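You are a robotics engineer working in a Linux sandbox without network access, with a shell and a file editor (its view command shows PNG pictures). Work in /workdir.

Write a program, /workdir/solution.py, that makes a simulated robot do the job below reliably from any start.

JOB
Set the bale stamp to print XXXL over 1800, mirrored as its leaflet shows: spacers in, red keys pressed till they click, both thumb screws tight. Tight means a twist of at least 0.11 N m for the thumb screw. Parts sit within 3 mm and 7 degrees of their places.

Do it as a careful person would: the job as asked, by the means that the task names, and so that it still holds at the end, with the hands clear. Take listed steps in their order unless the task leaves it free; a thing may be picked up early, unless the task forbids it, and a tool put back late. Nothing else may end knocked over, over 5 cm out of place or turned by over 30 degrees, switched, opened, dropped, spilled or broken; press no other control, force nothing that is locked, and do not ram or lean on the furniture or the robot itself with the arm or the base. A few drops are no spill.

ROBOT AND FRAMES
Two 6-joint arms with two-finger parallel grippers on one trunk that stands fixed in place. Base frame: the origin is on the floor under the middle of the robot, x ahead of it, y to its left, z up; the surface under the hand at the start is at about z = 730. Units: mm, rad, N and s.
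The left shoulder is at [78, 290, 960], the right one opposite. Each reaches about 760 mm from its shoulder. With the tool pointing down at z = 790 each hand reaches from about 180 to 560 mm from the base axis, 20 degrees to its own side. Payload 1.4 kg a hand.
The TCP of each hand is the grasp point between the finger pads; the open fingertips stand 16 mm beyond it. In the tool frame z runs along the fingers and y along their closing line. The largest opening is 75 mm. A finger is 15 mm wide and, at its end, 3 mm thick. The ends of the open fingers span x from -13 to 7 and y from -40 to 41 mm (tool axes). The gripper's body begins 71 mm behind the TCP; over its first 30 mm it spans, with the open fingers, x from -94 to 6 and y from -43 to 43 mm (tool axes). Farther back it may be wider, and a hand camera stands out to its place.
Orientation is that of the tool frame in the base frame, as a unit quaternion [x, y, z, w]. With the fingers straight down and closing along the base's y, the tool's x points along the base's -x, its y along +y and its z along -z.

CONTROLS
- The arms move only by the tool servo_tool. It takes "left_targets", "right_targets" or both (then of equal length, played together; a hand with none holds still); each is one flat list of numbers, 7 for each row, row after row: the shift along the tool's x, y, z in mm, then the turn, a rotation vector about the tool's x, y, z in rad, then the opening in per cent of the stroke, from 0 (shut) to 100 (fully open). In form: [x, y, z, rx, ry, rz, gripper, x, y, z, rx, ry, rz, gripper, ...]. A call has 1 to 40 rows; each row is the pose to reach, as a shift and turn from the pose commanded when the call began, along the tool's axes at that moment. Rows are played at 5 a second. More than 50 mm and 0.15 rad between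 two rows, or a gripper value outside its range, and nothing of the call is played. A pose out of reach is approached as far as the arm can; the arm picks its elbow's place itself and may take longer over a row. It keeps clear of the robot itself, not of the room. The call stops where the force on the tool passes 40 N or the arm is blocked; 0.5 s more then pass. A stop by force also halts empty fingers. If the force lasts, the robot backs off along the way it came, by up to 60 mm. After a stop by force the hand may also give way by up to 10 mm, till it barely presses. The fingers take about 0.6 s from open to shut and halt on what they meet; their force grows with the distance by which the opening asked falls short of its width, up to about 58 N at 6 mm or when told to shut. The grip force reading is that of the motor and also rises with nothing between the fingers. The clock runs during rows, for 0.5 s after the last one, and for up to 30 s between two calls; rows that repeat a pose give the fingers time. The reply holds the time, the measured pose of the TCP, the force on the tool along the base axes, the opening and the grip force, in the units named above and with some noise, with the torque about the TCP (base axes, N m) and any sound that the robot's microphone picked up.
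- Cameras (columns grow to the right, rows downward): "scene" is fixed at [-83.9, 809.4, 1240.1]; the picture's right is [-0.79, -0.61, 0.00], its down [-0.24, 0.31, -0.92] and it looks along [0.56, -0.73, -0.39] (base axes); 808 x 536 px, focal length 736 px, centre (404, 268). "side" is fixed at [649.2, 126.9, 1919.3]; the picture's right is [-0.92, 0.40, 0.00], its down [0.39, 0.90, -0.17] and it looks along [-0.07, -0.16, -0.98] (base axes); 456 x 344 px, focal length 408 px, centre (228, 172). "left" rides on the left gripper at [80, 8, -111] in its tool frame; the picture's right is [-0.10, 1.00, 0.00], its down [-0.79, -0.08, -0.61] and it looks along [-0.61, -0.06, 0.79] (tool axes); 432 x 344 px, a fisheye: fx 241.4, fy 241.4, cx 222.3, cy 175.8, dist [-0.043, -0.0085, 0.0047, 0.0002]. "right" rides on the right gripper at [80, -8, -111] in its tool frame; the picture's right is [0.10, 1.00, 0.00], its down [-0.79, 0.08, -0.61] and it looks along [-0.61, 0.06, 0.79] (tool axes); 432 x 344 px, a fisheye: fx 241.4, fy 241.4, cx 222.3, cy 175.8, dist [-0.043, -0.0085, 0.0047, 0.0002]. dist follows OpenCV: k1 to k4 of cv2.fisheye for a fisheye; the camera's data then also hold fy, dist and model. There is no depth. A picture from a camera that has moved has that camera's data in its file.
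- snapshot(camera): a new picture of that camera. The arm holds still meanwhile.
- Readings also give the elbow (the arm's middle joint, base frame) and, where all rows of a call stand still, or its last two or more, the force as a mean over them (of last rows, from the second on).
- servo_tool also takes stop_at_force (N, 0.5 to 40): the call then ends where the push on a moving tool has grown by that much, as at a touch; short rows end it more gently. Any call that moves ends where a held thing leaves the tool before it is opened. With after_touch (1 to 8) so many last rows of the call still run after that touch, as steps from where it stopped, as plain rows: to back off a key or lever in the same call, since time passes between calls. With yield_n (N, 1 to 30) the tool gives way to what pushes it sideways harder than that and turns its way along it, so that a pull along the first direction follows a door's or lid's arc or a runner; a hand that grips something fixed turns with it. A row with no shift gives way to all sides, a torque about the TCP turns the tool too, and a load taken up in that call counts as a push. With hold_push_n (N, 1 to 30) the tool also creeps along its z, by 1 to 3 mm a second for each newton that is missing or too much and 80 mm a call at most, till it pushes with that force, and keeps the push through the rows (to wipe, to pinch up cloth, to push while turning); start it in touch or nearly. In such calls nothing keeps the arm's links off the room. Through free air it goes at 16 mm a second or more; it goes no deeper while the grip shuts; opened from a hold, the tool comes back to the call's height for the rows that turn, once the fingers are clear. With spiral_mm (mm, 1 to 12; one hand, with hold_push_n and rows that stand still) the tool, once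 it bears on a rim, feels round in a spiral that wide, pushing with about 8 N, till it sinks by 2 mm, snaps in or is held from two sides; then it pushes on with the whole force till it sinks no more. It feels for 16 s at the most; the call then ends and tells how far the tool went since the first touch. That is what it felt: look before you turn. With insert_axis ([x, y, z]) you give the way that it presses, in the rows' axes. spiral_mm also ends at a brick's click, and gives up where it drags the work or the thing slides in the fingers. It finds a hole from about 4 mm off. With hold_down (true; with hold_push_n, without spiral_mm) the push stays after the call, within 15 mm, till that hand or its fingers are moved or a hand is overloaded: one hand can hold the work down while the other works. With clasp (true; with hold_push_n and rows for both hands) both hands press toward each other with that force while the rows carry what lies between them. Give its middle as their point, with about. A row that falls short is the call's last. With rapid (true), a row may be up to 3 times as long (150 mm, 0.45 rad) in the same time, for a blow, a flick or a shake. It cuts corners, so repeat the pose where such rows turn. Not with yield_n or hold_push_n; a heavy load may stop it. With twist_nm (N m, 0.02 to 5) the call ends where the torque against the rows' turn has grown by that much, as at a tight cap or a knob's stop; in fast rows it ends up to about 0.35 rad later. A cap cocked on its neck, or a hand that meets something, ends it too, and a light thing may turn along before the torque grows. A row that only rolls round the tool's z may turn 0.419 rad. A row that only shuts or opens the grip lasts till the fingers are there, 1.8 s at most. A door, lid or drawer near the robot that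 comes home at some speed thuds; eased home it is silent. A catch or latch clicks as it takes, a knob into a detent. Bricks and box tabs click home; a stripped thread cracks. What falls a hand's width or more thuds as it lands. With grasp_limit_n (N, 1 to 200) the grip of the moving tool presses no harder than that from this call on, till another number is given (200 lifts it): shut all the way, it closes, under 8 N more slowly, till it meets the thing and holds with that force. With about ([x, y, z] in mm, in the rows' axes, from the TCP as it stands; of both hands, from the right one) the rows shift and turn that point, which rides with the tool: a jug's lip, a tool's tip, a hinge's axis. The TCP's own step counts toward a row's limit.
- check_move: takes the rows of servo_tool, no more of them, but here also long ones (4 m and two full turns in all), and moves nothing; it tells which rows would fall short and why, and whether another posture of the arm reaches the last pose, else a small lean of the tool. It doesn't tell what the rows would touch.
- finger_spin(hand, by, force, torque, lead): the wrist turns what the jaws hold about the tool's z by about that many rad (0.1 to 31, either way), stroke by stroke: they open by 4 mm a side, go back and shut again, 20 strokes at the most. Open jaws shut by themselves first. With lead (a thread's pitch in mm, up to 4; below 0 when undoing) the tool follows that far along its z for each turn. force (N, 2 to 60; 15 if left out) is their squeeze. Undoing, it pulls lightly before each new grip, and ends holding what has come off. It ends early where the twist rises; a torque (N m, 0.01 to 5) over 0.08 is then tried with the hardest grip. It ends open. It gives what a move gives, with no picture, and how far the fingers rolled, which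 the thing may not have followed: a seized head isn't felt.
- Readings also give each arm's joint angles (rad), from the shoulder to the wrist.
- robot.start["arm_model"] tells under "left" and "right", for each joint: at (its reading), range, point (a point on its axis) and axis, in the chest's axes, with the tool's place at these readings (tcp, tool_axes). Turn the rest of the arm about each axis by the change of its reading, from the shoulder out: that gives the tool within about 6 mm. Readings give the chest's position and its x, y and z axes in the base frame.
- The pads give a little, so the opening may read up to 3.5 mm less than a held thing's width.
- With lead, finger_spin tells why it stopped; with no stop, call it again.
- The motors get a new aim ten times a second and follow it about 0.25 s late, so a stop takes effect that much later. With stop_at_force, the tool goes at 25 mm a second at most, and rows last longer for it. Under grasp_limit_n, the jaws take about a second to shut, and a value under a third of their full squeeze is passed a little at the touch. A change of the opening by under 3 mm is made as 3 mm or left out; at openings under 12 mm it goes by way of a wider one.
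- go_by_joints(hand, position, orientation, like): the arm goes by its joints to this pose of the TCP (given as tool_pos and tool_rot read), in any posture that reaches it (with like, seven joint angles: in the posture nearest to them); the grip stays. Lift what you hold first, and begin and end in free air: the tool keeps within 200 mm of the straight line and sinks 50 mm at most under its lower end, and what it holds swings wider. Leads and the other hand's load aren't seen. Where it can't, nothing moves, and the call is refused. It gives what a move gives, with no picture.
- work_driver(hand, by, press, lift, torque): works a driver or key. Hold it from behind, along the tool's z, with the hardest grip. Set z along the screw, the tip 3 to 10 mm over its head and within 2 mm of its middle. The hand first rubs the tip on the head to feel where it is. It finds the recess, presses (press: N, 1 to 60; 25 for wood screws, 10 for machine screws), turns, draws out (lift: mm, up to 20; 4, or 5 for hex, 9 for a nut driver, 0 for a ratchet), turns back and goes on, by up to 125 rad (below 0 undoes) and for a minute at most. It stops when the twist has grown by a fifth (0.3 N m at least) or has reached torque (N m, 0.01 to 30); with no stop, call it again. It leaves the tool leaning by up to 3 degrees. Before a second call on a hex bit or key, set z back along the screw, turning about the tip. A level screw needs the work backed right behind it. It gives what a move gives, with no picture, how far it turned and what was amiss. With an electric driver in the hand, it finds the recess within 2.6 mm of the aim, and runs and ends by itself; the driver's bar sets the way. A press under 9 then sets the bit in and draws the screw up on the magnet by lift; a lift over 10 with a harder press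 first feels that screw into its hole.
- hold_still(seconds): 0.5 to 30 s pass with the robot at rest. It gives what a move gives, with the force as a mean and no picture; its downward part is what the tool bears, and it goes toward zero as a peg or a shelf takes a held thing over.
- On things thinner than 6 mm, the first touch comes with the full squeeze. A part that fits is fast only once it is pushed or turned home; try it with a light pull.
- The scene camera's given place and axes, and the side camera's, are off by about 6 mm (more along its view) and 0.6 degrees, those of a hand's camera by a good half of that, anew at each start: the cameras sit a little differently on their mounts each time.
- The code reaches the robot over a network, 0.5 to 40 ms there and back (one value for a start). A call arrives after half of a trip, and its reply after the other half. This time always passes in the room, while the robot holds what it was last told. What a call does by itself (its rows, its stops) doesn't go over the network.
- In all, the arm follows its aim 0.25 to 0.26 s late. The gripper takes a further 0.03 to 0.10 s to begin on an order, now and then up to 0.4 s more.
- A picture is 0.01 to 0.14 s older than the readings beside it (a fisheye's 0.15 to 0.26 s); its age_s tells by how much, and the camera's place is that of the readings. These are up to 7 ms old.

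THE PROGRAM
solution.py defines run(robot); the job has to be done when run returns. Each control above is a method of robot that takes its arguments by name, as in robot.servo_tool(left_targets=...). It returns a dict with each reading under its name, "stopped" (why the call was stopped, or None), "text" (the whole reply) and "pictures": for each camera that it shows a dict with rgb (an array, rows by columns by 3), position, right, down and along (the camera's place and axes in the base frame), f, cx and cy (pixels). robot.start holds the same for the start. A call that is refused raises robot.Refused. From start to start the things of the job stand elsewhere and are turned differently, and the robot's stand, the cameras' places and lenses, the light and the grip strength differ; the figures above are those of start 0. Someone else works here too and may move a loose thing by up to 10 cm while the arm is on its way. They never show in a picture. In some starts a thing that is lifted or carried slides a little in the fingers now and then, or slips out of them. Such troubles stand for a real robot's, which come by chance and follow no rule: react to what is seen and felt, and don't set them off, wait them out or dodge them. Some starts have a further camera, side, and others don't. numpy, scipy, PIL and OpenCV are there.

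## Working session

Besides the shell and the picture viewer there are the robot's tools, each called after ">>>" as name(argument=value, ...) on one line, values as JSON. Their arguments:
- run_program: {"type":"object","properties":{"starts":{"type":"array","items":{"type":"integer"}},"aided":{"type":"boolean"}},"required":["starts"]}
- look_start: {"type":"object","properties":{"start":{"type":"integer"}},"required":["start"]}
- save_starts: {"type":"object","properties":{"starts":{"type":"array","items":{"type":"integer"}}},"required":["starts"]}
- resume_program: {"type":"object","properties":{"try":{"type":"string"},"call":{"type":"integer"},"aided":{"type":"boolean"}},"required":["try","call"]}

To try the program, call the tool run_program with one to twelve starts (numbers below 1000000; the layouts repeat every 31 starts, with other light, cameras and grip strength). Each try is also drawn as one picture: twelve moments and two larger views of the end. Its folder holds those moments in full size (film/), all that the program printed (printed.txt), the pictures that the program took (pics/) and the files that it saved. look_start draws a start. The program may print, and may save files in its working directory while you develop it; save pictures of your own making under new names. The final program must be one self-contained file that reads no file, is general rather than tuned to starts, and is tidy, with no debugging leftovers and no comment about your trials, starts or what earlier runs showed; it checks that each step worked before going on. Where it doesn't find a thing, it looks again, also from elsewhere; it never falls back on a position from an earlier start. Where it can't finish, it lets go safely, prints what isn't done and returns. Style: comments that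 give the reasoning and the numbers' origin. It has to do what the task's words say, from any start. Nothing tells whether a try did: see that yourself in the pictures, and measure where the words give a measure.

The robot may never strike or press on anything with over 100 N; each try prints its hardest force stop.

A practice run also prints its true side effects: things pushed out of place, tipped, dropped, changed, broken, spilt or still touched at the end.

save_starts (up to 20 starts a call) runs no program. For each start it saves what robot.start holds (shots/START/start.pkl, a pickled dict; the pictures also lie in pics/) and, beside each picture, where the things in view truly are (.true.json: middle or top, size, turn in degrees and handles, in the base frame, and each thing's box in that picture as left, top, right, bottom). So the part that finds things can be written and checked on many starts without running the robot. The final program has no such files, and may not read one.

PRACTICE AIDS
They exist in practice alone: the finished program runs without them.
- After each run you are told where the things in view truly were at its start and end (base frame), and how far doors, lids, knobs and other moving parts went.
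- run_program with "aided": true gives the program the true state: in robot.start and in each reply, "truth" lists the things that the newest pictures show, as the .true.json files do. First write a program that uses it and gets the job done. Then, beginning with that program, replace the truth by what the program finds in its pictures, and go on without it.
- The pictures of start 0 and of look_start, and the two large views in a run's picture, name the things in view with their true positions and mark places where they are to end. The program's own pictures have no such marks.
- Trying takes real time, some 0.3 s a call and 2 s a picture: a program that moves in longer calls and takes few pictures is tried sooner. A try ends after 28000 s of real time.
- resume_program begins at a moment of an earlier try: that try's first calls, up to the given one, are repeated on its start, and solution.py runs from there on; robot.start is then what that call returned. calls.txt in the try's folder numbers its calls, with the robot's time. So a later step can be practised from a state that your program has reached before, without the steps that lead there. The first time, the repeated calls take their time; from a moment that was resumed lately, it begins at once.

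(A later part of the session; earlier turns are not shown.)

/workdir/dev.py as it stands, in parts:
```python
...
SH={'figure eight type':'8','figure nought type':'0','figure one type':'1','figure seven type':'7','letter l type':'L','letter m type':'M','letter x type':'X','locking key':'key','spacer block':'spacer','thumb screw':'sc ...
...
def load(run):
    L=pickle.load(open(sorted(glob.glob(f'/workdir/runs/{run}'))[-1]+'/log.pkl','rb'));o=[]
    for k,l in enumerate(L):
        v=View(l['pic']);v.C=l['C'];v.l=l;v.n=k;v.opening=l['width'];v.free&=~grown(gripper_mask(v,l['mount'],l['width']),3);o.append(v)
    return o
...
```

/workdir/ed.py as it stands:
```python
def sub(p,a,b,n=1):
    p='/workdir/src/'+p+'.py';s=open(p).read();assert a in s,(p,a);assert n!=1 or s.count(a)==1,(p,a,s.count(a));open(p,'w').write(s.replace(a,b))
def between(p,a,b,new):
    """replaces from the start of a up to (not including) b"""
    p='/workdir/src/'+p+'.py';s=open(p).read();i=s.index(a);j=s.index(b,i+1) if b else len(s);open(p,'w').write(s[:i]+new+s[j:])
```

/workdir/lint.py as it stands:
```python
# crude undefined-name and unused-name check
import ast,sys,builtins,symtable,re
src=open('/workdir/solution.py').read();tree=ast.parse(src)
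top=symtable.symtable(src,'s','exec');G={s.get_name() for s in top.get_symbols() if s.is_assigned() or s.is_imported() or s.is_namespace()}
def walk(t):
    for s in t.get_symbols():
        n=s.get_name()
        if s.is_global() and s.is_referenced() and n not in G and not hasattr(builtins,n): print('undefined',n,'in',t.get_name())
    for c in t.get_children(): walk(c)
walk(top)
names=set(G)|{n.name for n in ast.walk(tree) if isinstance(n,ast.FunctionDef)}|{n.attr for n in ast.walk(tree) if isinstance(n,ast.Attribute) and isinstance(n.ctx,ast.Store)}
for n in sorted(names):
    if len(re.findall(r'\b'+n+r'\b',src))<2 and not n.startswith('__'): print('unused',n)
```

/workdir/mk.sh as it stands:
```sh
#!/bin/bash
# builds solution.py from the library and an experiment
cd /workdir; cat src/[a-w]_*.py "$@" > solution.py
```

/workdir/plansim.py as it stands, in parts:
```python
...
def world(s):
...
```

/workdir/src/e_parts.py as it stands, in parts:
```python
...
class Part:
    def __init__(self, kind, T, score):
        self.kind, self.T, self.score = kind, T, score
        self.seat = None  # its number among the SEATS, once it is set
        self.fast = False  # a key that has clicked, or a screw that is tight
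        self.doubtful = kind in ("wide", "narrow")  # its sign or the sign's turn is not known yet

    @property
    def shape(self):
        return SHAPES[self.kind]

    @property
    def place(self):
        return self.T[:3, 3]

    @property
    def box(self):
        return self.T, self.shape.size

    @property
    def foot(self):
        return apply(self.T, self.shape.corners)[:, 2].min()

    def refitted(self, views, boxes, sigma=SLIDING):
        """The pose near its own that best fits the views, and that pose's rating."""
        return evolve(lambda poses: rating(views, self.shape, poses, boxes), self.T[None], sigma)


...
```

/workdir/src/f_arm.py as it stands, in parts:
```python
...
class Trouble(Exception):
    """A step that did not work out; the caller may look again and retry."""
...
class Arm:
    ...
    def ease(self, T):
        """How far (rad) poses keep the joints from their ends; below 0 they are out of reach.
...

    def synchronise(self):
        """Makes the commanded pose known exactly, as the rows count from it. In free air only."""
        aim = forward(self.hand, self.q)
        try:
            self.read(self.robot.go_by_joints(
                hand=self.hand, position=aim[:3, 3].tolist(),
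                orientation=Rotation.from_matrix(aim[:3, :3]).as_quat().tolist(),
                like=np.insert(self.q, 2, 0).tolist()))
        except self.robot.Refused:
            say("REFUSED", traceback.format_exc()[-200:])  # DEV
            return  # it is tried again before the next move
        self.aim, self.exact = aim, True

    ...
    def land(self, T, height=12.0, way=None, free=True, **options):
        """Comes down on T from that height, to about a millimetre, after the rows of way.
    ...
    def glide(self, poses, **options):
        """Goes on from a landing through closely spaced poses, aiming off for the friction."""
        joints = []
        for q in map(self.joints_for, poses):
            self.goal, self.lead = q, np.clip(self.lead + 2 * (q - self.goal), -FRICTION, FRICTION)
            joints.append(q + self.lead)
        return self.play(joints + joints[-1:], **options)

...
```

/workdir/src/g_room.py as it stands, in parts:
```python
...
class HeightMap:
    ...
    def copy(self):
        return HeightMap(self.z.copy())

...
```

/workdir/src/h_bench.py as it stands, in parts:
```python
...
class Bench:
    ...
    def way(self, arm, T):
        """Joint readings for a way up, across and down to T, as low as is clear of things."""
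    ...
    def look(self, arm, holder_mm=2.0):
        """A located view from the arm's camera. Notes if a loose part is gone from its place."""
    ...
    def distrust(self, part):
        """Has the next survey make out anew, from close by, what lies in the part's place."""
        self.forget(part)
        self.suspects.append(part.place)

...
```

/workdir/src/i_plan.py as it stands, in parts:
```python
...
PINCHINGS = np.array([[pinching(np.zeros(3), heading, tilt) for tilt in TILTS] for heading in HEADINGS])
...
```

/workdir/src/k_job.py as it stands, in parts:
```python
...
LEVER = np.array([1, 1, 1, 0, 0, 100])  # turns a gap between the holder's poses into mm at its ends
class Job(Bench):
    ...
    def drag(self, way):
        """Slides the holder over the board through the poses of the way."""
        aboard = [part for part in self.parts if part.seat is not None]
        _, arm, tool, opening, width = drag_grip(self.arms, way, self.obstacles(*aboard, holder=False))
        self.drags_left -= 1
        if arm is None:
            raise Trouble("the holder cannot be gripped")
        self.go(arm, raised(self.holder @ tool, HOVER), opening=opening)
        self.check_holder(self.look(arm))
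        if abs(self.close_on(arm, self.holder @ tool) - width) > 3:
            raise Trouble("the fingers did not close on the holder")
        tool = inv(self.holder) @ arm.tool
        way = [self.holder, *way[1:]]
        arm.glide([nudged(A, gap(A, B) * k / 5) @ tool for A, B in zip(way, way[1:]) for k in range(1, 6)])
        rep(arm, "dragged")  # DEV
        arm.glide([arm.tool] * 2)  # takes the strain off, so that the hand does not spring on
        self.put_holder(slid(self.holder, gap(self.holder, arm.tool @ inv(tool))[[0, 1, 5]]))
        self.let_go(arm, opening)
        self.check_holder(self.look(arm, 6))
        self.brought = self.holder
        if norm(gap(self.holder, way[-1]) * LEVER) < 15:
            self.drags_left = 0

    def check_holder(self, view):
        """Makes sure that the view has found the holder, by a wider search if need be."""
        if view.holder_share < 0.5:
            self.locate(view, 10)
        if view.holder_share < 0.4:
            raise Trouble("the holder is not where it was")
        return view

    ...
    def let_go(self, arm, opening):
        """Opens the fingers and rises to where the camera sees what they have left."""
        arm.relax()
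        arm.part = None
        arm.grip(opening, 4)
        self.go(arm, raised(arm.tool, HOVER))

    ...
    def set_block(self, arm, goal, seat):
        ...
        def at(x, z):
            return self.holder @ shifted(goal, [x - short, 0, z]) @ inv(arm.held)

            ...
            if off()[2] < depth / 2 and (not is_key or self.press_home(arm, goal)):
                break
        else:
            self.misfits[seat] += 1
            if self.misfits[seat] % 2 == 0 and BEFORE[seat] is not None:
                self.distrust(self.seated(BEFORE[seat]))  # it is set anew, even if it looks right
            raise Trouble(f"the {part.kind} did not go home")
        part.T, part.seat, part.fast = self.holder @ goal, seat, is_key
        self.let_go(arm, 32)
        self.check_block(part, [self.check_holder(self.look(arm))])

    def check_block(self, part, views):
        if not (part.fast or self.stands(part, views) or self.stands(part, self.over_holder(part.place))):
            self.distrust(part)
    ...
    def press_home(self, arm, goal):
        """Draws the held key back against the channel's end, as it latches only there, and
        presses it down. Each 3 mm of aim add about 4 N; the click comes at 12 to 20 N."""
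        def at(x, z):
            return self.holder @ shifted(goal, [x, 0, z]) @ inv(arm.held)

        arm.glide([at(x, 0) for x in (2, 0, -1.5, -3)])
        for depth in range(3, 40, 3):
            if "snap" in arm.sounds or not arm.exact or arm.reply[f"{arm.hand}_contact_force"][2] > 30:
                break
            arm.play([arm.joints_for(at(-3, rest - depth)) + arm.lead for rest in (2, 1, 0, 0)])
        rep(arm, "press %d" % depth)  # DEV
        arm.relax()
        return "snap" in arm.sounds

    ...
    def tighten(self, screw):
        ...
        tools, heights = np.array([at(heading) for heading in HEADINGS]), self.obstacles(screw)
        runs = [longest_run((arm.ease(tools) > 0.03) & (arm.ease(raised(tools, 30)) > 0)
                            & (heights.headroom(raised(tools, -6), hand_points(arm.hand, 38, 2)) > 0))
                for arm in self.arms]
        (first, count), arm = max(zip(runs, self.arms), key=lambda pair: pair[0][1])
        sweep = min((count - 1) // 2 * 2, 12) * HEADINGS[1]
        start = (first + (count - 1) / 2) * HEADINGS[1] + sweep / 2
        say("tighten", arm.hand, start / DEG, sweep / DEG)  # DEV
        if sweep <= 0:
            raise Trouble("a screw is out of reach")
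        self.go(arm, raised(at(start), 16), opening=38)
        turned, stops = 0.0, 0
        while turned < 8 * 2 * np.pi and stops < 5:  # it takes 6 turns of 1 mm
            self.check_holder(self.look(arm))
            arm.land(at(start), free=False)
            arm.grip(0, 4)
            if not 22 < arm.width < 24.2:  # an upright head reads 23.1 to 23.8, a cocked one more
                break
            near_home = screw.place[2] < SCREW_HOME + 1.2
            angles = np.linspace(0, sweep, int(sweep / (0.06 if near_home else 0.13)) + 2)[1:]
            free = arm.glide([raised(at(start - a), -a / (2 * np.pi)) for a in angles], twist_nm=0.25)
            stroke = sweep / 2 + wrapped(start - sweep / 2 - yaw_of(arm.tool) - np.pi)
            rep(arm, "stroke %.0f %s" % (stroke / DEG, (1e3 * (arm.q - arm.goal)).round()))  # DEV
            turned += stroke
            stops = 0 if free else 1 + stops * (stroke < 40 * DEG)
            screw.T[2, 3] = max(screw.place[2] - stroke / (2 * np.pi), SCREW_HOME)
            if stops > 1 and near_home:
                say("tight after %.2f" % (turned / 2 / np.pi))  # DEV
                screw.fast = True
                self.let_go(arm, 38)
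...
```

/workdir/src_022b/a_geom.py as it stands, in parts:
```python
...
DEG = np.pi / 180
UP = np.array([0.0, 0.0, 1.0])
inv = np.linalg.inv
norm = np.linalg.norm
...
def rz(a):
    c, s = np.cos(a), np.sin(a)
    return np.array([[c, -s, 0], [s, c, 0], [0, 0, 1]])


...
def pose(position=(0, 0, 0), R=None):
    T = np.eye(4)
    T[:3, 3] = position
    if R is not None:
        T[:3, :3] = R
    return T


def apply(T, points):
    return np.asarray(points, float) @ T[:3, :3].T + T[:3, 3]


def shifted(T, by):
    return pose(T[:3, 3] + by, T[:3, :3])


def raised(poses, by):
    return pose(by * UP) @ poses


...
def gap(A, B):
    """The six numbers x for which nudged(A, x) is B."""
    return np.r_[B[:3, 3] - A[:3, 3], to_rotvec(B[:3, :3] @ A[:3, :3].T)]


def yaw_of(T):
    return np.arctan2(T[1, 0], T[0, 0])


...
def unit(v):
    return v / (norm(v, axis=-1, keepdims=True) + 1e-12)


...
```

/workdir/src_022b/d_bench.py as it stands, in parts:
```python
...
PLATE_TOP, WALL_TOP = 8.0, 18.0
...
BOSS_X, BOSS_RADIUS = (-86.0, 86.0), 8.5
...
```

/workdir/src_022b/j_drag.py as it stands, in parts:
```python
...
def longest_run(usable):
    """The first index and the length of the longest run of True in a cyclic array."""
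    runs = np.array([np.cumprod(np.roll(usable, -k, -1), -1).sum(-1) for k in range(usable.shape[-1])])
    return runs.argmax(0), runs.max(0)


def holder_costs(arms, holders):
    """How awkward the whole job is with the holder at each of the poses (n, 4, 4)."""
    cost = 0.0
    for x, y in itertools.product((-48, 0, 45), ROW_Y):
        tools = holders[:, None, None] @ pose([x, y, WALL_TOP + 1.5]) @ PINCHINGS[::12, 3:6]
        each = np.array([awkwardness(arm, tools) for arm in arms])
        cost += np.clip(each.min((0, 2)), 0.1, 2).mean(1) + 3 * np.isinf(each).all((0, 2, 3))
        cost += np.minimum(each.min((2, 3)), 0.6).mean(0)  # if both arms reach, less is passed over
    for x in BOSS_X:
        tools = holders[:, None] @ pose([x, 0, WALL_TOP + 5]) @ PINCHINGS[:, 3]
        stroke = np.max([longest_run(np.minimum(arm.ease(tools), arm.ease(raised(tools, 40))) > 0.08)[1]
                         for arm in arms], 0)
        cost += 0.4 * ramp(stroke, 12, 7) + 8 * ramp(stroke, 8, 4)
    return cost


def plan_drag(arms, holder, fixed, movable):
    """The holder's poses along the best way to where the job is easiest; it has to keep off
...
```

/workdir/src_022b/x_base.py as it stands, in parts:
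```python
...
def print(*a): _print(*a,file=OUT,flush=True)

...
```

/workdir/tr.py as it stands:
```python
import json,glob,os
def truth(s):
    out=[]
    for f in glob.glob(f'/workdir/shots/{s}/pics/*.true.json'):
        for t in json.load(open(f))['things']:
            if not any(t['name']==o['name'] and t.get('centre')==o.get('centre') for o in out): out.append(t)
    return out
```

```bash
cd /workdir && cat > e1.py <<'EOF'
from ed import *
sub('j_drag','arm.ease(raised(tools, 40))) > 0.08)[1]','arm.ease(raised(tools, 40))) > 0.2)[1]')
sub('j_drag','''        stroke = np.max(''','''        # At the arm's full length, an ease of 0.2 rad is only 10 mm of reach.
        stroke = np.max(''')
sub('k_job','''        if sweep <= 0:
            raise Trouble("a screw is out of reach")''','''        if sweep <= 0:
            self.drags_left = 2
            raise Trouble("a screw is out of reach")''')
sub('k_job','turned, stops = 0.0, 0\n','turned, stops, origin = 0.0, 0, screw.place.copy()\n')
sub('k_job','''            self.check_holder(self.look(arm))
            arm.land(at(start), free=False)
''','''            self.check_holder(self.look(arm))
            if turned and min(arm.ease(at(start)), arm.ease(at(start - sweep))) < -0.05:
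                return  # the holder has crept away, and the strokes are planned anew
            arm.land(at(start), free=False)
''')
sub('k_job','''            free = arm.glide([raised(at(start - a), -a / (2 * np.pi)) for a in angles], twist_nm=0.25)
''','''            # The hand follows the thread, and leads the holder back if earlier strokes shifted it.
            drift = np.clip(origin - screw.place, -3, 3) * [1, 1, 0] / sweep - UP / (2 * np.pi)
            free = arm.glide([shifted(at(start - a), a * drift) for a in angles], twist_nm=0.25)
''')
EOF
python e1.py; cat > t41.py <<'EOF'
from dev import *
for run in sys.argv[1:]:
    L=pickle.load(open(f'runs/{run}/log.pkl','rb'));last=None
    for k,l in enumerate(L):
        h=[t for t in l['truth'] if 'holder' in t['name']]
        if not h: continue
        H=pose(np.array(h[0]['centre'])*[1,1,0]+[0,0,740],rz(h[0]['yaw']*DEG))
        s=sorted((apply(inv(H),t['centre']).round().tolist(),t['tilt'],t['foot_top_z']) for t in l['truth'] if SH.get(t['name'])=='key' and 755<t['centre'][2]<765)
        s2=[(a[2],b) for a,b,c in s]
        if s and s2!=last: print(k,l['tag'],s)
        if s: last=s2
EOF
python t41.py 025_start31 | head -20; grep -B6 -A3 '^  press' runs/025_start31/out.txt | cut -c1-150 | head -24; cat plansim.py
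```

```text
79 over_holder [([-88.0, 28.0, 20.0], 0, [749.0, 771.0])]
82 set_block [([-88.0, -27.0, 19.0], 0, [748.0, 770.0]), ([-87.0, 29.0, 20.0], 0, [749.0, 771.0])]
101 take [([-88.0, 28.0, 20.0], 0, [749.0, 771.0]), ([-87.0, -28.0, 19.0], 0, [748.0, 770.0])]
104 set_screw [([-87.0, -28.0, 19.0], 0, [748.0, 770.0]), ([-87.0, 29.0, 20.0], 0, [749.0, 771.0])]
106 tighten [([-88.0, 28.0, 20.0], 0, [749.0, 771.0]), ([-87.0, -29.0, 19.0], 0, [748.0, 770.0])]
108 tighten [([-88.0, -27.0, 19.0], 0, [748.0, 770.0]), ([-87.0, 29.0, 20.0], 0, [749.0, 771.0])]
117 tighten [([-88.0, 29.0, 20.0], 0, [749.0, 771.0]), ([-87.0, -27.0, 19.0], 0, [748.0, 770.0])]
118 tighten [([-87.0, -27.0, 19.0], 0, [748.0, 770.0]), ([-87.0, 30.0, 20.0], 0, [749.0, 771.0])]
125 tighten [([-88.0, 29.0, 20.0], 0, [749.0, 771.0]), ([-87.0, -27.0, 19.0], 0, [748.0, 770.0])]
126 tighten [([-87.0, -28.0, 19.0], 0, [748.0, 770.0]), ([-87.0, 29.0, 20.0], 0, [749.0, 771.0])]
129 tighten [([-87.0, 28.0, 20.0], 0, [749.0, 771.0]), ([-86.0, -28.0, 19.0], 0, [748.0, 770.0])]
130 tighten [([-87.0, -28.0, 19.0], 0, [748.0, 770.0]), ([-87.0, 28.0, 20.0], 0, [749.0, 771.0])]
138 tighten [([-88.0, 28.0, 20.0], 0, [749.0, 771.0]), ([-87.0, -29.0, 19.0], 0, [748.0, 770.0])]
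140 tighten [([-87.0, -26.0, 19.0], 0, [748.0, 770.0]), ([-87.0, 29.0, 20.0], 0, [749.0, 771.0])]
  look 77 l carry [ 0.23 -0.19  0.28] 0.85 0.66 [ 62.74 -19.54  25.61] 
in hand [-0.75 0.52 0.64]
  in [-11.97   0.46  15.45] l 755.8 at [ -3.62 -19.86  57.17] F [-1.4, 1.3, 1.2] M [0.04, -0.01, 0.01] w 20.8
  slid [ 1.88 -0.23 13.92] 3 -2.0 l 757.5 at [  9.18 -14.32  55.65] F [-2.1, 2.4, -0.3] M [-0.02, -0.05, 0.0] w 20.7
  down [ 1.32 -2.46  0.64] l 759.8 at [  9.69 -16.54  42.37] F [-1.4, 0.9, 5.4] M [-0.02, 0.02, -0.05] w 20.7
EVENT 776.1 None snap
  press 36 l 776.1 at [  2.34 -19.7   30.35] F [-5.7, 2.9, 31.8] M [-0.15, -0.3, -0.03] w 20.8
EVENT 777.9 None pop
  look 78 l set_block [-0.87  0.27  0.45] 0.85 0.75 [ 63.24 -19.11  25.39] 
step at call 309
--
  look 81 r carry [ 0.73  0.04 -0.16] 0.86 0.74 [ 63.37 -19.2   25.35] 
in hand [-0.50 0.56 0.57]
  in [-12.57   0.05  15.17] r 816.8 at [ 23.41 -69.23  56.37] F [-0.4, -0.8, 1.0] M [-0.05, 0.0, -0.03] w 20.7
  slid [ 2.07 -0.06 12.96] 6 -2.0 r 819.7 at [ 36.9  -62.81  54.14] F [1.0, 2.4, 0.2] M [-0.02, 0.04, -0.02] w 20.7
  down [ 1.73 -1.45 -1.25] r 822.0 at [ 37.14 -64.03  39.93] F [1.0, 0.6, 8.7] M [-0.02, 0.05, 0.0] w 20.7
EVENT 828.8 None snap
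  press 15 r 828.8 at [ 32.43 -67.91  37.63] F [-1.8, -2.0, 14.8] M [-0.12, 0.14, 0.06] w 20.7
  look 82 r set_block [1.   1.07 0.24] 0.83 0.75 [ 63.95 -18.85  25.37] 
step at call 332
transfer screw [ 215.73 -141.84   11.  ] [0. 0. 1.] right 0.04 True tilt -12 [-13.75 -55.69  25.7 ] [0. 0. 1.]
from dev import *
import tr
class R: pass
def world(s):
    W=BOARDS[s%31];r=R();r.start=start(s);arms=[Arm(r,h,W) for h in SIDE];parts=[];rng=np.random.default_rng(s)
    for t in tr.truth(s):
        k=SH.get(t['name'])
        if k is None or k in '7M': continue
        p=apply(inv(W),t['centre']);yaw=t['yaw']*DEG-yaw_of(W);Rm=rz(yaw)
        if t['tilt']>170: Rm=Rm@rx(np.pi)
        elif t['tilt']>20:
            out=p[:2]-np.clip(p[:2],-BOARD_HALF,BOARD_HALF);a=np.arctan2(out[1],out[0]);a+=wrapped(yaw-a,np.pi/2)
            flat=k!='screw' and abs(2*(p[2]+10)-SHAPES[k].size[0])<abs(2*(p[2]+10)-22)
            Rm=rz(a)@ry(t['tilt']*DEG)@rz(np.pi*rng.integers(2)+(0 if flat else np.pi/2))
        parts.append(Part(k,resting(SHAPES[k],Rm,p,0 if p[2]>6 else -10),1))
    for k,p,y in(('7',(-126,-115),.5),('M',(-64,-50),.1),('stand',(245,100),0),('stand',(245,20),0)): parts.append(Part(k,resting(SHAPES[k],rz(y),p,0),1))
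    fixed=clutter([],[]).add(pose([382,-22,17]),(30,30,55)).add(pose([378,-100,5]),(28,45,40)).add(pose([440,140,20]),(180,200,60)).add(inv(W)@SLAB["left"][0],SLAB["left"][1]).add(inv(W)@SLAB["right"][0],SLAB["right"][1])
    return arms,parts,fixed
def settle(p,t):
    if t.final: return t.goal
    R=t.goal[:3,:3];a=R[:,np.abs(R[2]).argmax()];a=a*np.sign(a[2]);c=np.cross(a,UP)
    return resting(p.shape,from_rotvec(unit(c)*np.arcsin(norm(c)))@R,t.goal[:3,3],0)
def sim(s):
    arms,parts,fixed=world(s);H=pose([0,60,0]);log=[];fx=parts[-4:];loose=parts[:-4]
    def hm(H,*wo):
        h=fixed.copy()
        for b in (holder_boxes(H) if H is not None else [])+[p.box for p in parts if p not in wo]: h.add(*b)
        return h
    way,block=plan_drag(arms,H,fx,loose);g=drag_grip(arms,way,hm(None,*block));H0=H;H=way[-1]
    log.append(f'H{gap(H0,H)[:2].round()}{yaw_of(H)/DEG:.0f} n{len(way)} g{g.cost:.1f}')
    slots=[]
    for r,row in enumerate(ROWS):
        x=55
        for i,k in enumerate(row):
            w=SHAPES[k].size;slots.append(({'spacer':1,'key':2}.get(k,0),Slot(k,H@pose([x-w[0]/2,ROW_Y[r],8+w[2]/2]))));x-=w[0]
    slots=[q for _,q in sorted(slots,key=lambda a:a[0])]+[Slot('screw',H@pose([x,0,SCREW_ENTERED])) for x in BOSS_X]
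    keep=HeightMap()
    for T in way:
        for b in holder_boxes(T)[:2]: keep.add(*b)
    def tag(p,t): return f"{t.grip.arm.hand[0]}{np.degrees(np.arcsin(t.grip.tool[2,0]))*-1:.0f}"+('!' if t.grip.cost>.9 else '')
    for p in block:
        t=plan_transfer(arms,p,[q for q in slots if q.kind==p.kind][0],hm(H0,p),keep)
        if t is None: log.append('NOCLEAR'+p.kind);continue
        p.T=settle(p,t);log.append('clear'+p.kind[0])
    n=0
    for q in slots:
        seq=''
        for it in range(7):
            c=[(plan_transfer(arms,p,q,hm(H,p)),p) for p in loose if p.kind==q.kind];c=[a for a in c if a[0]]
            if not c: seq+=' FAIL';break
            t,p=min(c,key=lambda a:a[0].cost);seq+=tag(p,t);p.T=settle(p,t);n+=1
            if t.final: loose.remove(p);break
        else: seq+=' LOOP'
        log.append(q.kind[:2]+':'+seq)
    print(s,n,' '.join(log),flush=True)
if __name__=='__main__':
    t0=time.time()
    for s in sys.argv[1:]: sim(int(s))
    print(time.time()-t0)
```

```bash
cd /workdir && grep -H 'EVENT' runs/*/out.txt | awk '{print $NF}' | sort | uniq -c; grep -H 'pop' runs/*/out.txt | cut -c1-120; grep -h -B3 '^  press' runs/02[3-5]*/out.txt | grep 'down\|press' | sed -E 's/  +/ /g; s/\[ /[/g' | cut -c1-130; grep -h '^transfer key.*True' runs/02[3-5]*/out.txt | sed -E 's/.*(left|right)/\1/' | cut -c1-28 | tr '\n' '|'
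```

```text
     63 None
      1 pop
     38 snap
runs/025_start31/out.txt:EVENT 777.9 None pop
 down [1.32 -2.46 0.64] l 759.8 at [9.69 -16.54 42.37] F [-1.4, 0.9, 5.4] M [-0.02, 0.02, -0.05] w 20.7
 press 36 l 776.1 at [2.34 -19.7 30.35] F [-5.7, 2.9, 31.8] M [-0.15, -0.3, -0.03] w 20.8
 down [1.73 -1.45 -1.25] r 822.0 at [37.14 -64.03 39.93] F [1.0, 0.6, 8.7] M [-0.02, 0.05, 0.0] w 20.7
 press 15 r 828.8 at [32.43 -67.91 37.63] F [-1.8, -2.0, 14.8] M [-0.12, 0.14, 0.06] w 20.7
 down [1.32 -1.22 0.73] l 1345.4 at [-43. 82.04 41.41] F [-1.0, 1.4, 5.5] M [-0.03, 0.02, 0.0] w 20.6
 press 15 l 1352.3 at [-48.37 82.59 38.49] F [-2.4, -1.3, 15.4] M [0.04, 0.06, 0.06] w 20.6
 down [3.19 -1.99 3.14] r 1687.1 at [-34.7 25.55 43.77] F [-2.7, -2.1, 7.9] M [-0.05, -0.02, -0.01] w 20.6
 press 18 r 1695.4 at [-39.72 23.13 34.83] F [-2.8, -3.4, 12.4] M [0.02, -0.06, 0.06] w 20.6
 down [0.79 -1.15 1.11] l 607.6 at [32.08 -42.95 41.65] F [-1.3, 0.6, 6.0] M [-0.03, 0.0, -0.01] w 20.8
 press 15 l 614.6 at [27.61 -42.99 38.73] F [-1.8, 0.5, 14.3] M [0.01, 0.19, 0.03] w 20.8
 down [2.6 1.56 0.95] r 661.1 at [52.13 -94.33 39.27] F [-0.8, 1.2, 0.4] M [0.01, 0.03, 0.0] w 20.8
 press 9 r 665.3 at [44.85 -97.92 38.06] F [-0.3, 0.1, 12.2] M [0.09, -0.05, 0.04] w 20.8
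 down [1.56 -0.59 -0.13] r 739.3 at [17.3 -37.73 38.43] F [0.0, 2.8, 7.7] M [0.0, 0.07, -0.02] w 20.9
 press 15 r 746.1 at [12.84 -40.07 34.95] F [-0.4, 0.9, 12.9] M [0.09, 0.06, 0.01] w 20.9
 down [0.85 0.44 0.52] r 789.8 at [28.63 -91.64 39.9 ] F [-0.8, -0.3, 6.7] M [-0.02, 0.04, 0.02] w 21.1
 press 12 r 795.3 at [24.43 -93.57 37.88] F [-1.0, 0.8, 14.6] M [0.07, 0.21, 0.06] w 20.9
 down [3.03 -1.29 -1.06] l 1260.9 at [60.65 -16.13 39.6 ] F [3.4, 0.5, 7.1] M [0.03, -0.02, 0.02] w 20.9
 press 18 l 1269.1 at [57.08 -14.96 36.19] F [-0.4, 1.2, 12.9] M [0.05, -0.08, 0.03] w 20.9
 down [4.31 0.95 0.2 ] l 1312.4 at [30.09 -61.26 41.19] F [0.5, 3.2, 5.5] M [-0.03, -0.04, -0.04] w 20.6
 press 15 l 1319.2 at [25.03 -59.46 38.54] F [-1.5, 1.8, 12.8] M [0.04, -0.09, -0.01] w 20.6
 down [2.59 -0.75 0.56] r 718.2 at [34.43 2.39 41.57] F [0.4, -0.9, 4.1] M [-0.05, 0.07, 0.03] w 20.7
 press 21 r 727.7 at [29.24 -0.34 38.58] F [0.7, -6.6, 18.1] M [-0.1, -0.05, 0.0] w 20.7
 down [2.33 -0.42 -1.03] r 835.5 at [50.79 -51.54 39.13] F [-1.2, 1.4, 5.8] M [-0.02, 0.07, -0.04] w 20.7
 press 6 r 838.4 at [44.76 -55.56 39.27] F [-1.0, -0.9, 4.1] M [0.05, 0.08, 0.06] w 20.7
 down [-0.13 -0.95 0.02] r 907.8 at [5.43 14.22 41.64] F [-1.2, 0.0, 3.0] M [0.02, 0.04, -0.02] w 20.5
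 press 15 r 914.6 at [0.87 11.64 39. ] F [-0.4, -3.0, 15.0] M [-0.09, -0.03, -0.04] w 20.5
 down [1.9 -0.06 -1.9 ] r 1014.9 at [21.79 -38.42 38.29] F [-1.4, 1.0, 1.0] M [0.0, 0.01, 0.03] w 20.9
 press 3 r 1016.4 at [15.12 -42.31 38.73] F [-1.4, -1.9, -3.2] M [0.01, -0.09, 0.08] w 20.9
 down [-0.45 -3.17 -0.84] l 1085.8 at [11.03 -27.58 41.98] F [-1.8, 2.9, 6.5] M [-0.08, -0.03, -0.14] w 20.5
 press 3 l 1087.3 at [8.58 -26.01 44.04] F [3.7, -2.8, 1.1] M [0.2, 0.4, 0.01] w 20.5
 down [1.61 0.36 -0.38] r 1133.6 at [43.27 -70.18 39.17] F [-1.4, 3.2, 7.4] M [-0.02, 0.1, 0.04] w 20.9
 press 12 r 1139.2 at [37.67 -74.2 37.97] F [-0.8, 0.4, 11.7] M [0.05, 0.19, 0.01] w 20.9
left 0.32 True tilt 12 [  7.|right 0.47 True tilt 12 [ 31|left 0.32 True tilt 12 [-42.|right 0.57 True tilt 12 [-41|left 0.37 True tilt 12 [ 36.|right 0.28 True tilt 12 [ 46|right 0.22 True tilt 0 [ 12.|right 0.22 True tilt 0 [ 26.|left 0.27 True tilt 0 [ 57.7|left 0.77 True tilt 38 [ 35.|right 0.82 True tilt 38 [24.|right 0.22 True tilt 0 [ 47.|right 0.65 True tilt 25 [-0.|right 0.22 True tilt 0 [ 18.|left 0.40 True tilt 25 [ 13.|right 0.22 True tilt 0 [ 39.|
```

```bash
cd /workdir && cat > e1.py <<'EOF'
from ed import *
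sub('f_arm','''    def synchronise(self):''','''    @property
    def latched(self):
        """Whether a catch has snapped in since sounds was cleared, and not popped out again."""
        return self.sounds.rfind("snap") > self.sounds.rfind("pop")

    def synchronise(self):''')
sub('k_job','''        arm.glide([at(x, 0) for x in (2, 0, -1.5, -3)])
''','''        if not arm.latched:
            arm.glide([at(x, 0) for x in (2, 0, -1.5, -3)])
''')
sub('k_job','if "snap" in arm.sounds or not','if arm.latched or not')
sub('k_job','return "snap" in arm.sounds','return arm.latched')
sub('k_job','''        self.let_go(arm, 32)
''','''        self.let_go(arm, 32)
        if is_key and not arm.latched:
            self.distrust(part)
            raise Trouble("a key has popped out again")
''')
EOF
python e1.py; ./mk.sh src/x_dev.py; python lint.py; cat > t42.py <<'EOF'
from plansim import *
for s in range(31):
    arms,parts,fixed=world(s);H=pose([0,60,0]);way,block=plan_drag(arms,H,parts[-4:],parts[:-4]);G=way[-1];st=[]
    for x in BOSS_X:
        tools=G@pose([x,0,WALL_TOP+5])@PINCHINGS[:,3]
        st.append([int(max(longest_run(np.minimum(a.ease(tools),a.ease(raised(tools,40)))>e)[1] for a in arms)) for e in(.03,.2)])
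    print(s,G[:2,3].round().astype(int),round(yaw_of(G)/DEG),len(block),st,'%.1f'%holder_costs(arms,G[None])[0],end=' | ')
EOF
python t42.py
```

```text
unused os
unused resume
0 [ 60 -40] 10 2 [[16, 14], [15, 15]] 0.8 | 1 [ 60 -20] 25 2 [[16, 14], [16, 14]] 1.6 | 2 [ 70 -30] -15 2 [[16, 14], [16, 14]] 0.9 | 3 [50 10] -25 0 [[16, 15], [16, 15]] 0.8 | 4 [20 40] 10 0 [[16, 14], [16, 14]] 0.7 | 5 [100  10] -25 0 [[16, 15], [16, 15]] 0.8 | 6 [ 90 -20] 25 1 [[16, 14], [16, 14]] 1.4 | 7 [ 70 -70] 10 1 [[16, 14], [15, 15]] 1.1 | 8 [ 70 -80] 10 5 [[16, 14], [16, 15]] 1.6 | 9 [100 -60] 10 2 [[16, 14], [15, 15]] 2.1 | 10 [60 30] -15 1 [[16, 14], [16, 14]] 1.1 | 11 [120 -80] -15 4 [[16, 14], [16, 14]] 0.9 | 12 [30 30] -5 0 [[16, 15], [16, 15]] 0.8 | 13 [40 20] -5 0 [[16, 15], [16, 14]] 1.0 | 14 [ 0 40] 0 0 [[16, 15], [16, 14]] 1.1 | 15 [ 60 -90] -10 5 [[16, 14], [16, 14]] 0.8 | 16 [ 60 -30] 25 2 [[16, 14], [16, 14]] 1.0 | 17 [30 30] -5 0 [[16, 15], [16, 15]] 0.8 | 18 [60 30] -15 0 [[16, 14], [16, 14]] 1.1 | 19 [ 70 -40] -20 3 [[16, 14], [16, 14]] 0.7 | 20 [-30  30] 10 1 [[16, 14], [15, 15]] 1.1 | 21 [ 60 -80] -10 1 [[16, 15], [16, 14]] 0.7 | 22 [50  0] 20 2 [[16, 14], [16, 14]] 2.1 | 23 [ 70 -50] -15 2 [[15, 15], [15, 15]] 0.8 | 24 [50 10] -25 0 [[16, 15], [16, 15]] 0.8 | 25 [30 50] -10 0 [[16, 14], [16, 14]] 1.0 | 26 [ 70 -50] -15 1 [[15, 15], [15, 15]] 0.8 | 27 [50 20] 25 1 [[15, 15], [16, 14]] 1.3 | 28 [-20  40] 0 0 [[16, 14], [16, 15]] 0.7 | 29 [ 0 20] -10 1 [[16, 15], [16, 14]] 0.9 | 30 [120 -20] -10 0 [[15, 15], [16, 15]] 1.1 | 
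```

```bash
cd /workdir && for r in runs/025*; do echo $r; grep -A12 '^drag .*\[\]$' $r/out.txt | grep '^drag\|look.* drag\|dragged' | sed -E 's/ M \[[^]]*\]//; s/  +/ /g; s/\[ /[/g' | awk '/look/{n=split($0,a,"[");printf " H[%s",a[n];next}/^drag/{printf "\n%s",$0;next}{n=split($0,a,"F");printf " F%s",a[n]}'; echo; done
```

```text
runs/025_start31

drag [70. -90. 0. 0. 0. 0.44] [] H[-0.81 60.12 -0.02]  F [1.5, 1.6, -4.3] w 39.5 H[62.66 -19.73 25.53] 
runs/025_start35

drag [20. -10. 0. 0. 0. 0.] [] H[-0.63 60.16 -0.09]  F [5.8, 0.8, 1.0] w 39.6 H[5.68 55.14 -0.24] 
runs/025_start37

drag [100. -70. 0. 0. 0. 0.44] [] H[-0.35 60.27 -0.04]  F [3.7, 1.5, -1.2] w 39.4 H[85.17 -7.11 24.23] 
runs/025_start38

drag [100. -130. 0. 0. 0. 0.17] [] H[-0.78 60.16 -0.02]  F [2.6, 4.7, 4.0] w 39.5 H[88.49 -61.33 9.53] 
runs/025_start40

drag [70. -120. 0. 0. 0. 0.26] [] H[-0.43 60.16 0.01]  F [0.2, 0.7, -0.2] w 39.4 H[65.93 -54.05 13.79] 
runs/025_start42

drag [100. -130. 0. 0. 0. -0.44] [] H[-0.82 60.19 -0.08]  F [4.9, 3.4, 1.8] w 39.6 H[86.45 -55.54 -24.04] 
drag [10. -10. 0. 0. 0. 0.] [] H[86.67 -55.5 -23.93]  F [4.7, -0.3, 2.2] w 39.6 H[89.86 -58.78 -24.2 ] 
runs/025_start47

drag [90. -70. 0. 0. 0. 0.44] [] H[-0.34 60.18 -0.04]  F [0.8, 3.1, -0.9] w 39.5 H[79.83 -7.56 23.86] 
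runs/025_start48

drag [30. -30. 0. 0. 0. 0.] [] H[-0.72 60.1 -0.05]  F [4.7, 2.4, 0.6] w 39.7 H[18.67 37.78 -0.83] 
runs/025_start52

drag [60. -70. 0. 0. 0. 0.35] [] H[-0.23 60.19 -0.02]  F [3.6, 0.7, 0.2] w 42.9 H[53.88 2.18 19.12] 
runs/025_start54

drag [70. -90. 0. 0. 0. 0.44] [] H[-0.99 60.07 0.02]  F [6.3, 0.3, 2.1] w 39.5 H[59.82 -13.23 24.87] 
drag [20. -20. 0. 0. 0. 0.09] [] H[59.91 -13.15 25. ]  F [3.1, 5.0, -0.1] w 39.5 H[68.62 -25.07 28.51] 
```

```bash
cd /workdir && cat > e1.py <<'EOF'
from ed import *
sub('k_job','''        way = [self.holder, *way[1:]]
''','''        # The holder's friction bends the soft arm, so that it trails by 7 to 20 mm.
        way = [self.holder, *way[1:], shifted(way[-1], 10 * unit(gap(way[0], way[-1])[:3]))]
''')
EOF
python e1.py; ./mk.sh src/x_dev.py; python lint.py; cat dry.py | head -30
```

```text
unused os
unused resume
# runs solution.py against a kinematic stand-in that always returns the start's pictures
import os,sys,pickle
os.makedirs('/tmp/dry',exist_ok=True);os.chdir('/tmp/dry')
exec(compile(open('/workdir/solution.py').read(),'/workdir/solution.py','exec'))
sys.path.insert(0,'/workdir');import tr
class Fake:
    class Refused(Exception): pass
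    def __init__(s,n):
        s.start=pickle.load(open(f'/workdir/shots/{n}/start.pkl','rb'));s.r=dict(s.start,stopped=None);s.truth=tr.truth(n)
        s.aim={h:forward(h,np.delete(s.start[h+'_joint angles'],2)) for h in SIDE}
    def set(s,h,T):
        s.aim[h]=T;s.r=dict(s.r);s.r[h+'_joint angles']=np.insert(inverse(h,T),2,0);return s.r
    def go_by_joints(s,hand,position,orientation,like=None): return s.set(hand,pose(position,Rotation.from_quat(orientation).as_matrix()))
    def servo_tool(s,**k):
        for h in SIDE:
            if h+'_targets' in k:
                R=np.reshape(k[h+'_targets'],(-1,7));assert len(R)<=40
                P=[np.eye(4)]+[nudged(np.eye(4),r) for r in R]
                for a,b in zip(P,P[1:]): g=gap(a,b);assert norm(g[:3])<50 and norm(g[3:])<.15,g
                s.set(h,s.aim[h]@P[-1]);s.r['time_s']+=.5+.2*len(R)
        return s.r
    def snapshot(s,camera): return dict(pictures=s.start['pictures'],truth=s.truth)
def fit_camera(view,spread,holder,*a):
    view.information=np.eye(6);view.board_share=view.holder_share=0;return holder
f=Fake(int(sys.argv[1]));run(f);print(f.r['time_s'],len(LOG))
```

```bash
cd /workdir && cat > e1.py <<'EOF'
from ed import *
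sub('k_job','norm(gap(self.holder, way[-1]) * LEVER) < 15','norm(gap(self.holder, way[-2]) * LEVER) < 15')
EOF
python e1.py; ./mk.sh src/x_dev.py; python lint.py; cp -r src src_026; timeout 500 python plansim.py 17 2>&1 | tail -3
```

```text
unused os
unused resume
17 22 H[ 30. -30.]-5 n4 g0.0 X:l12 X:l12 X:l12 L:l-25l12 1:l12 8:l-25!l-36l12 0:l12 0:l12 sp:l-12 sp:l-25r50l12 ke:l-25l-12 ke:r-25r50l-12 sc:l-12 sc:r25
26.298407316207886
```

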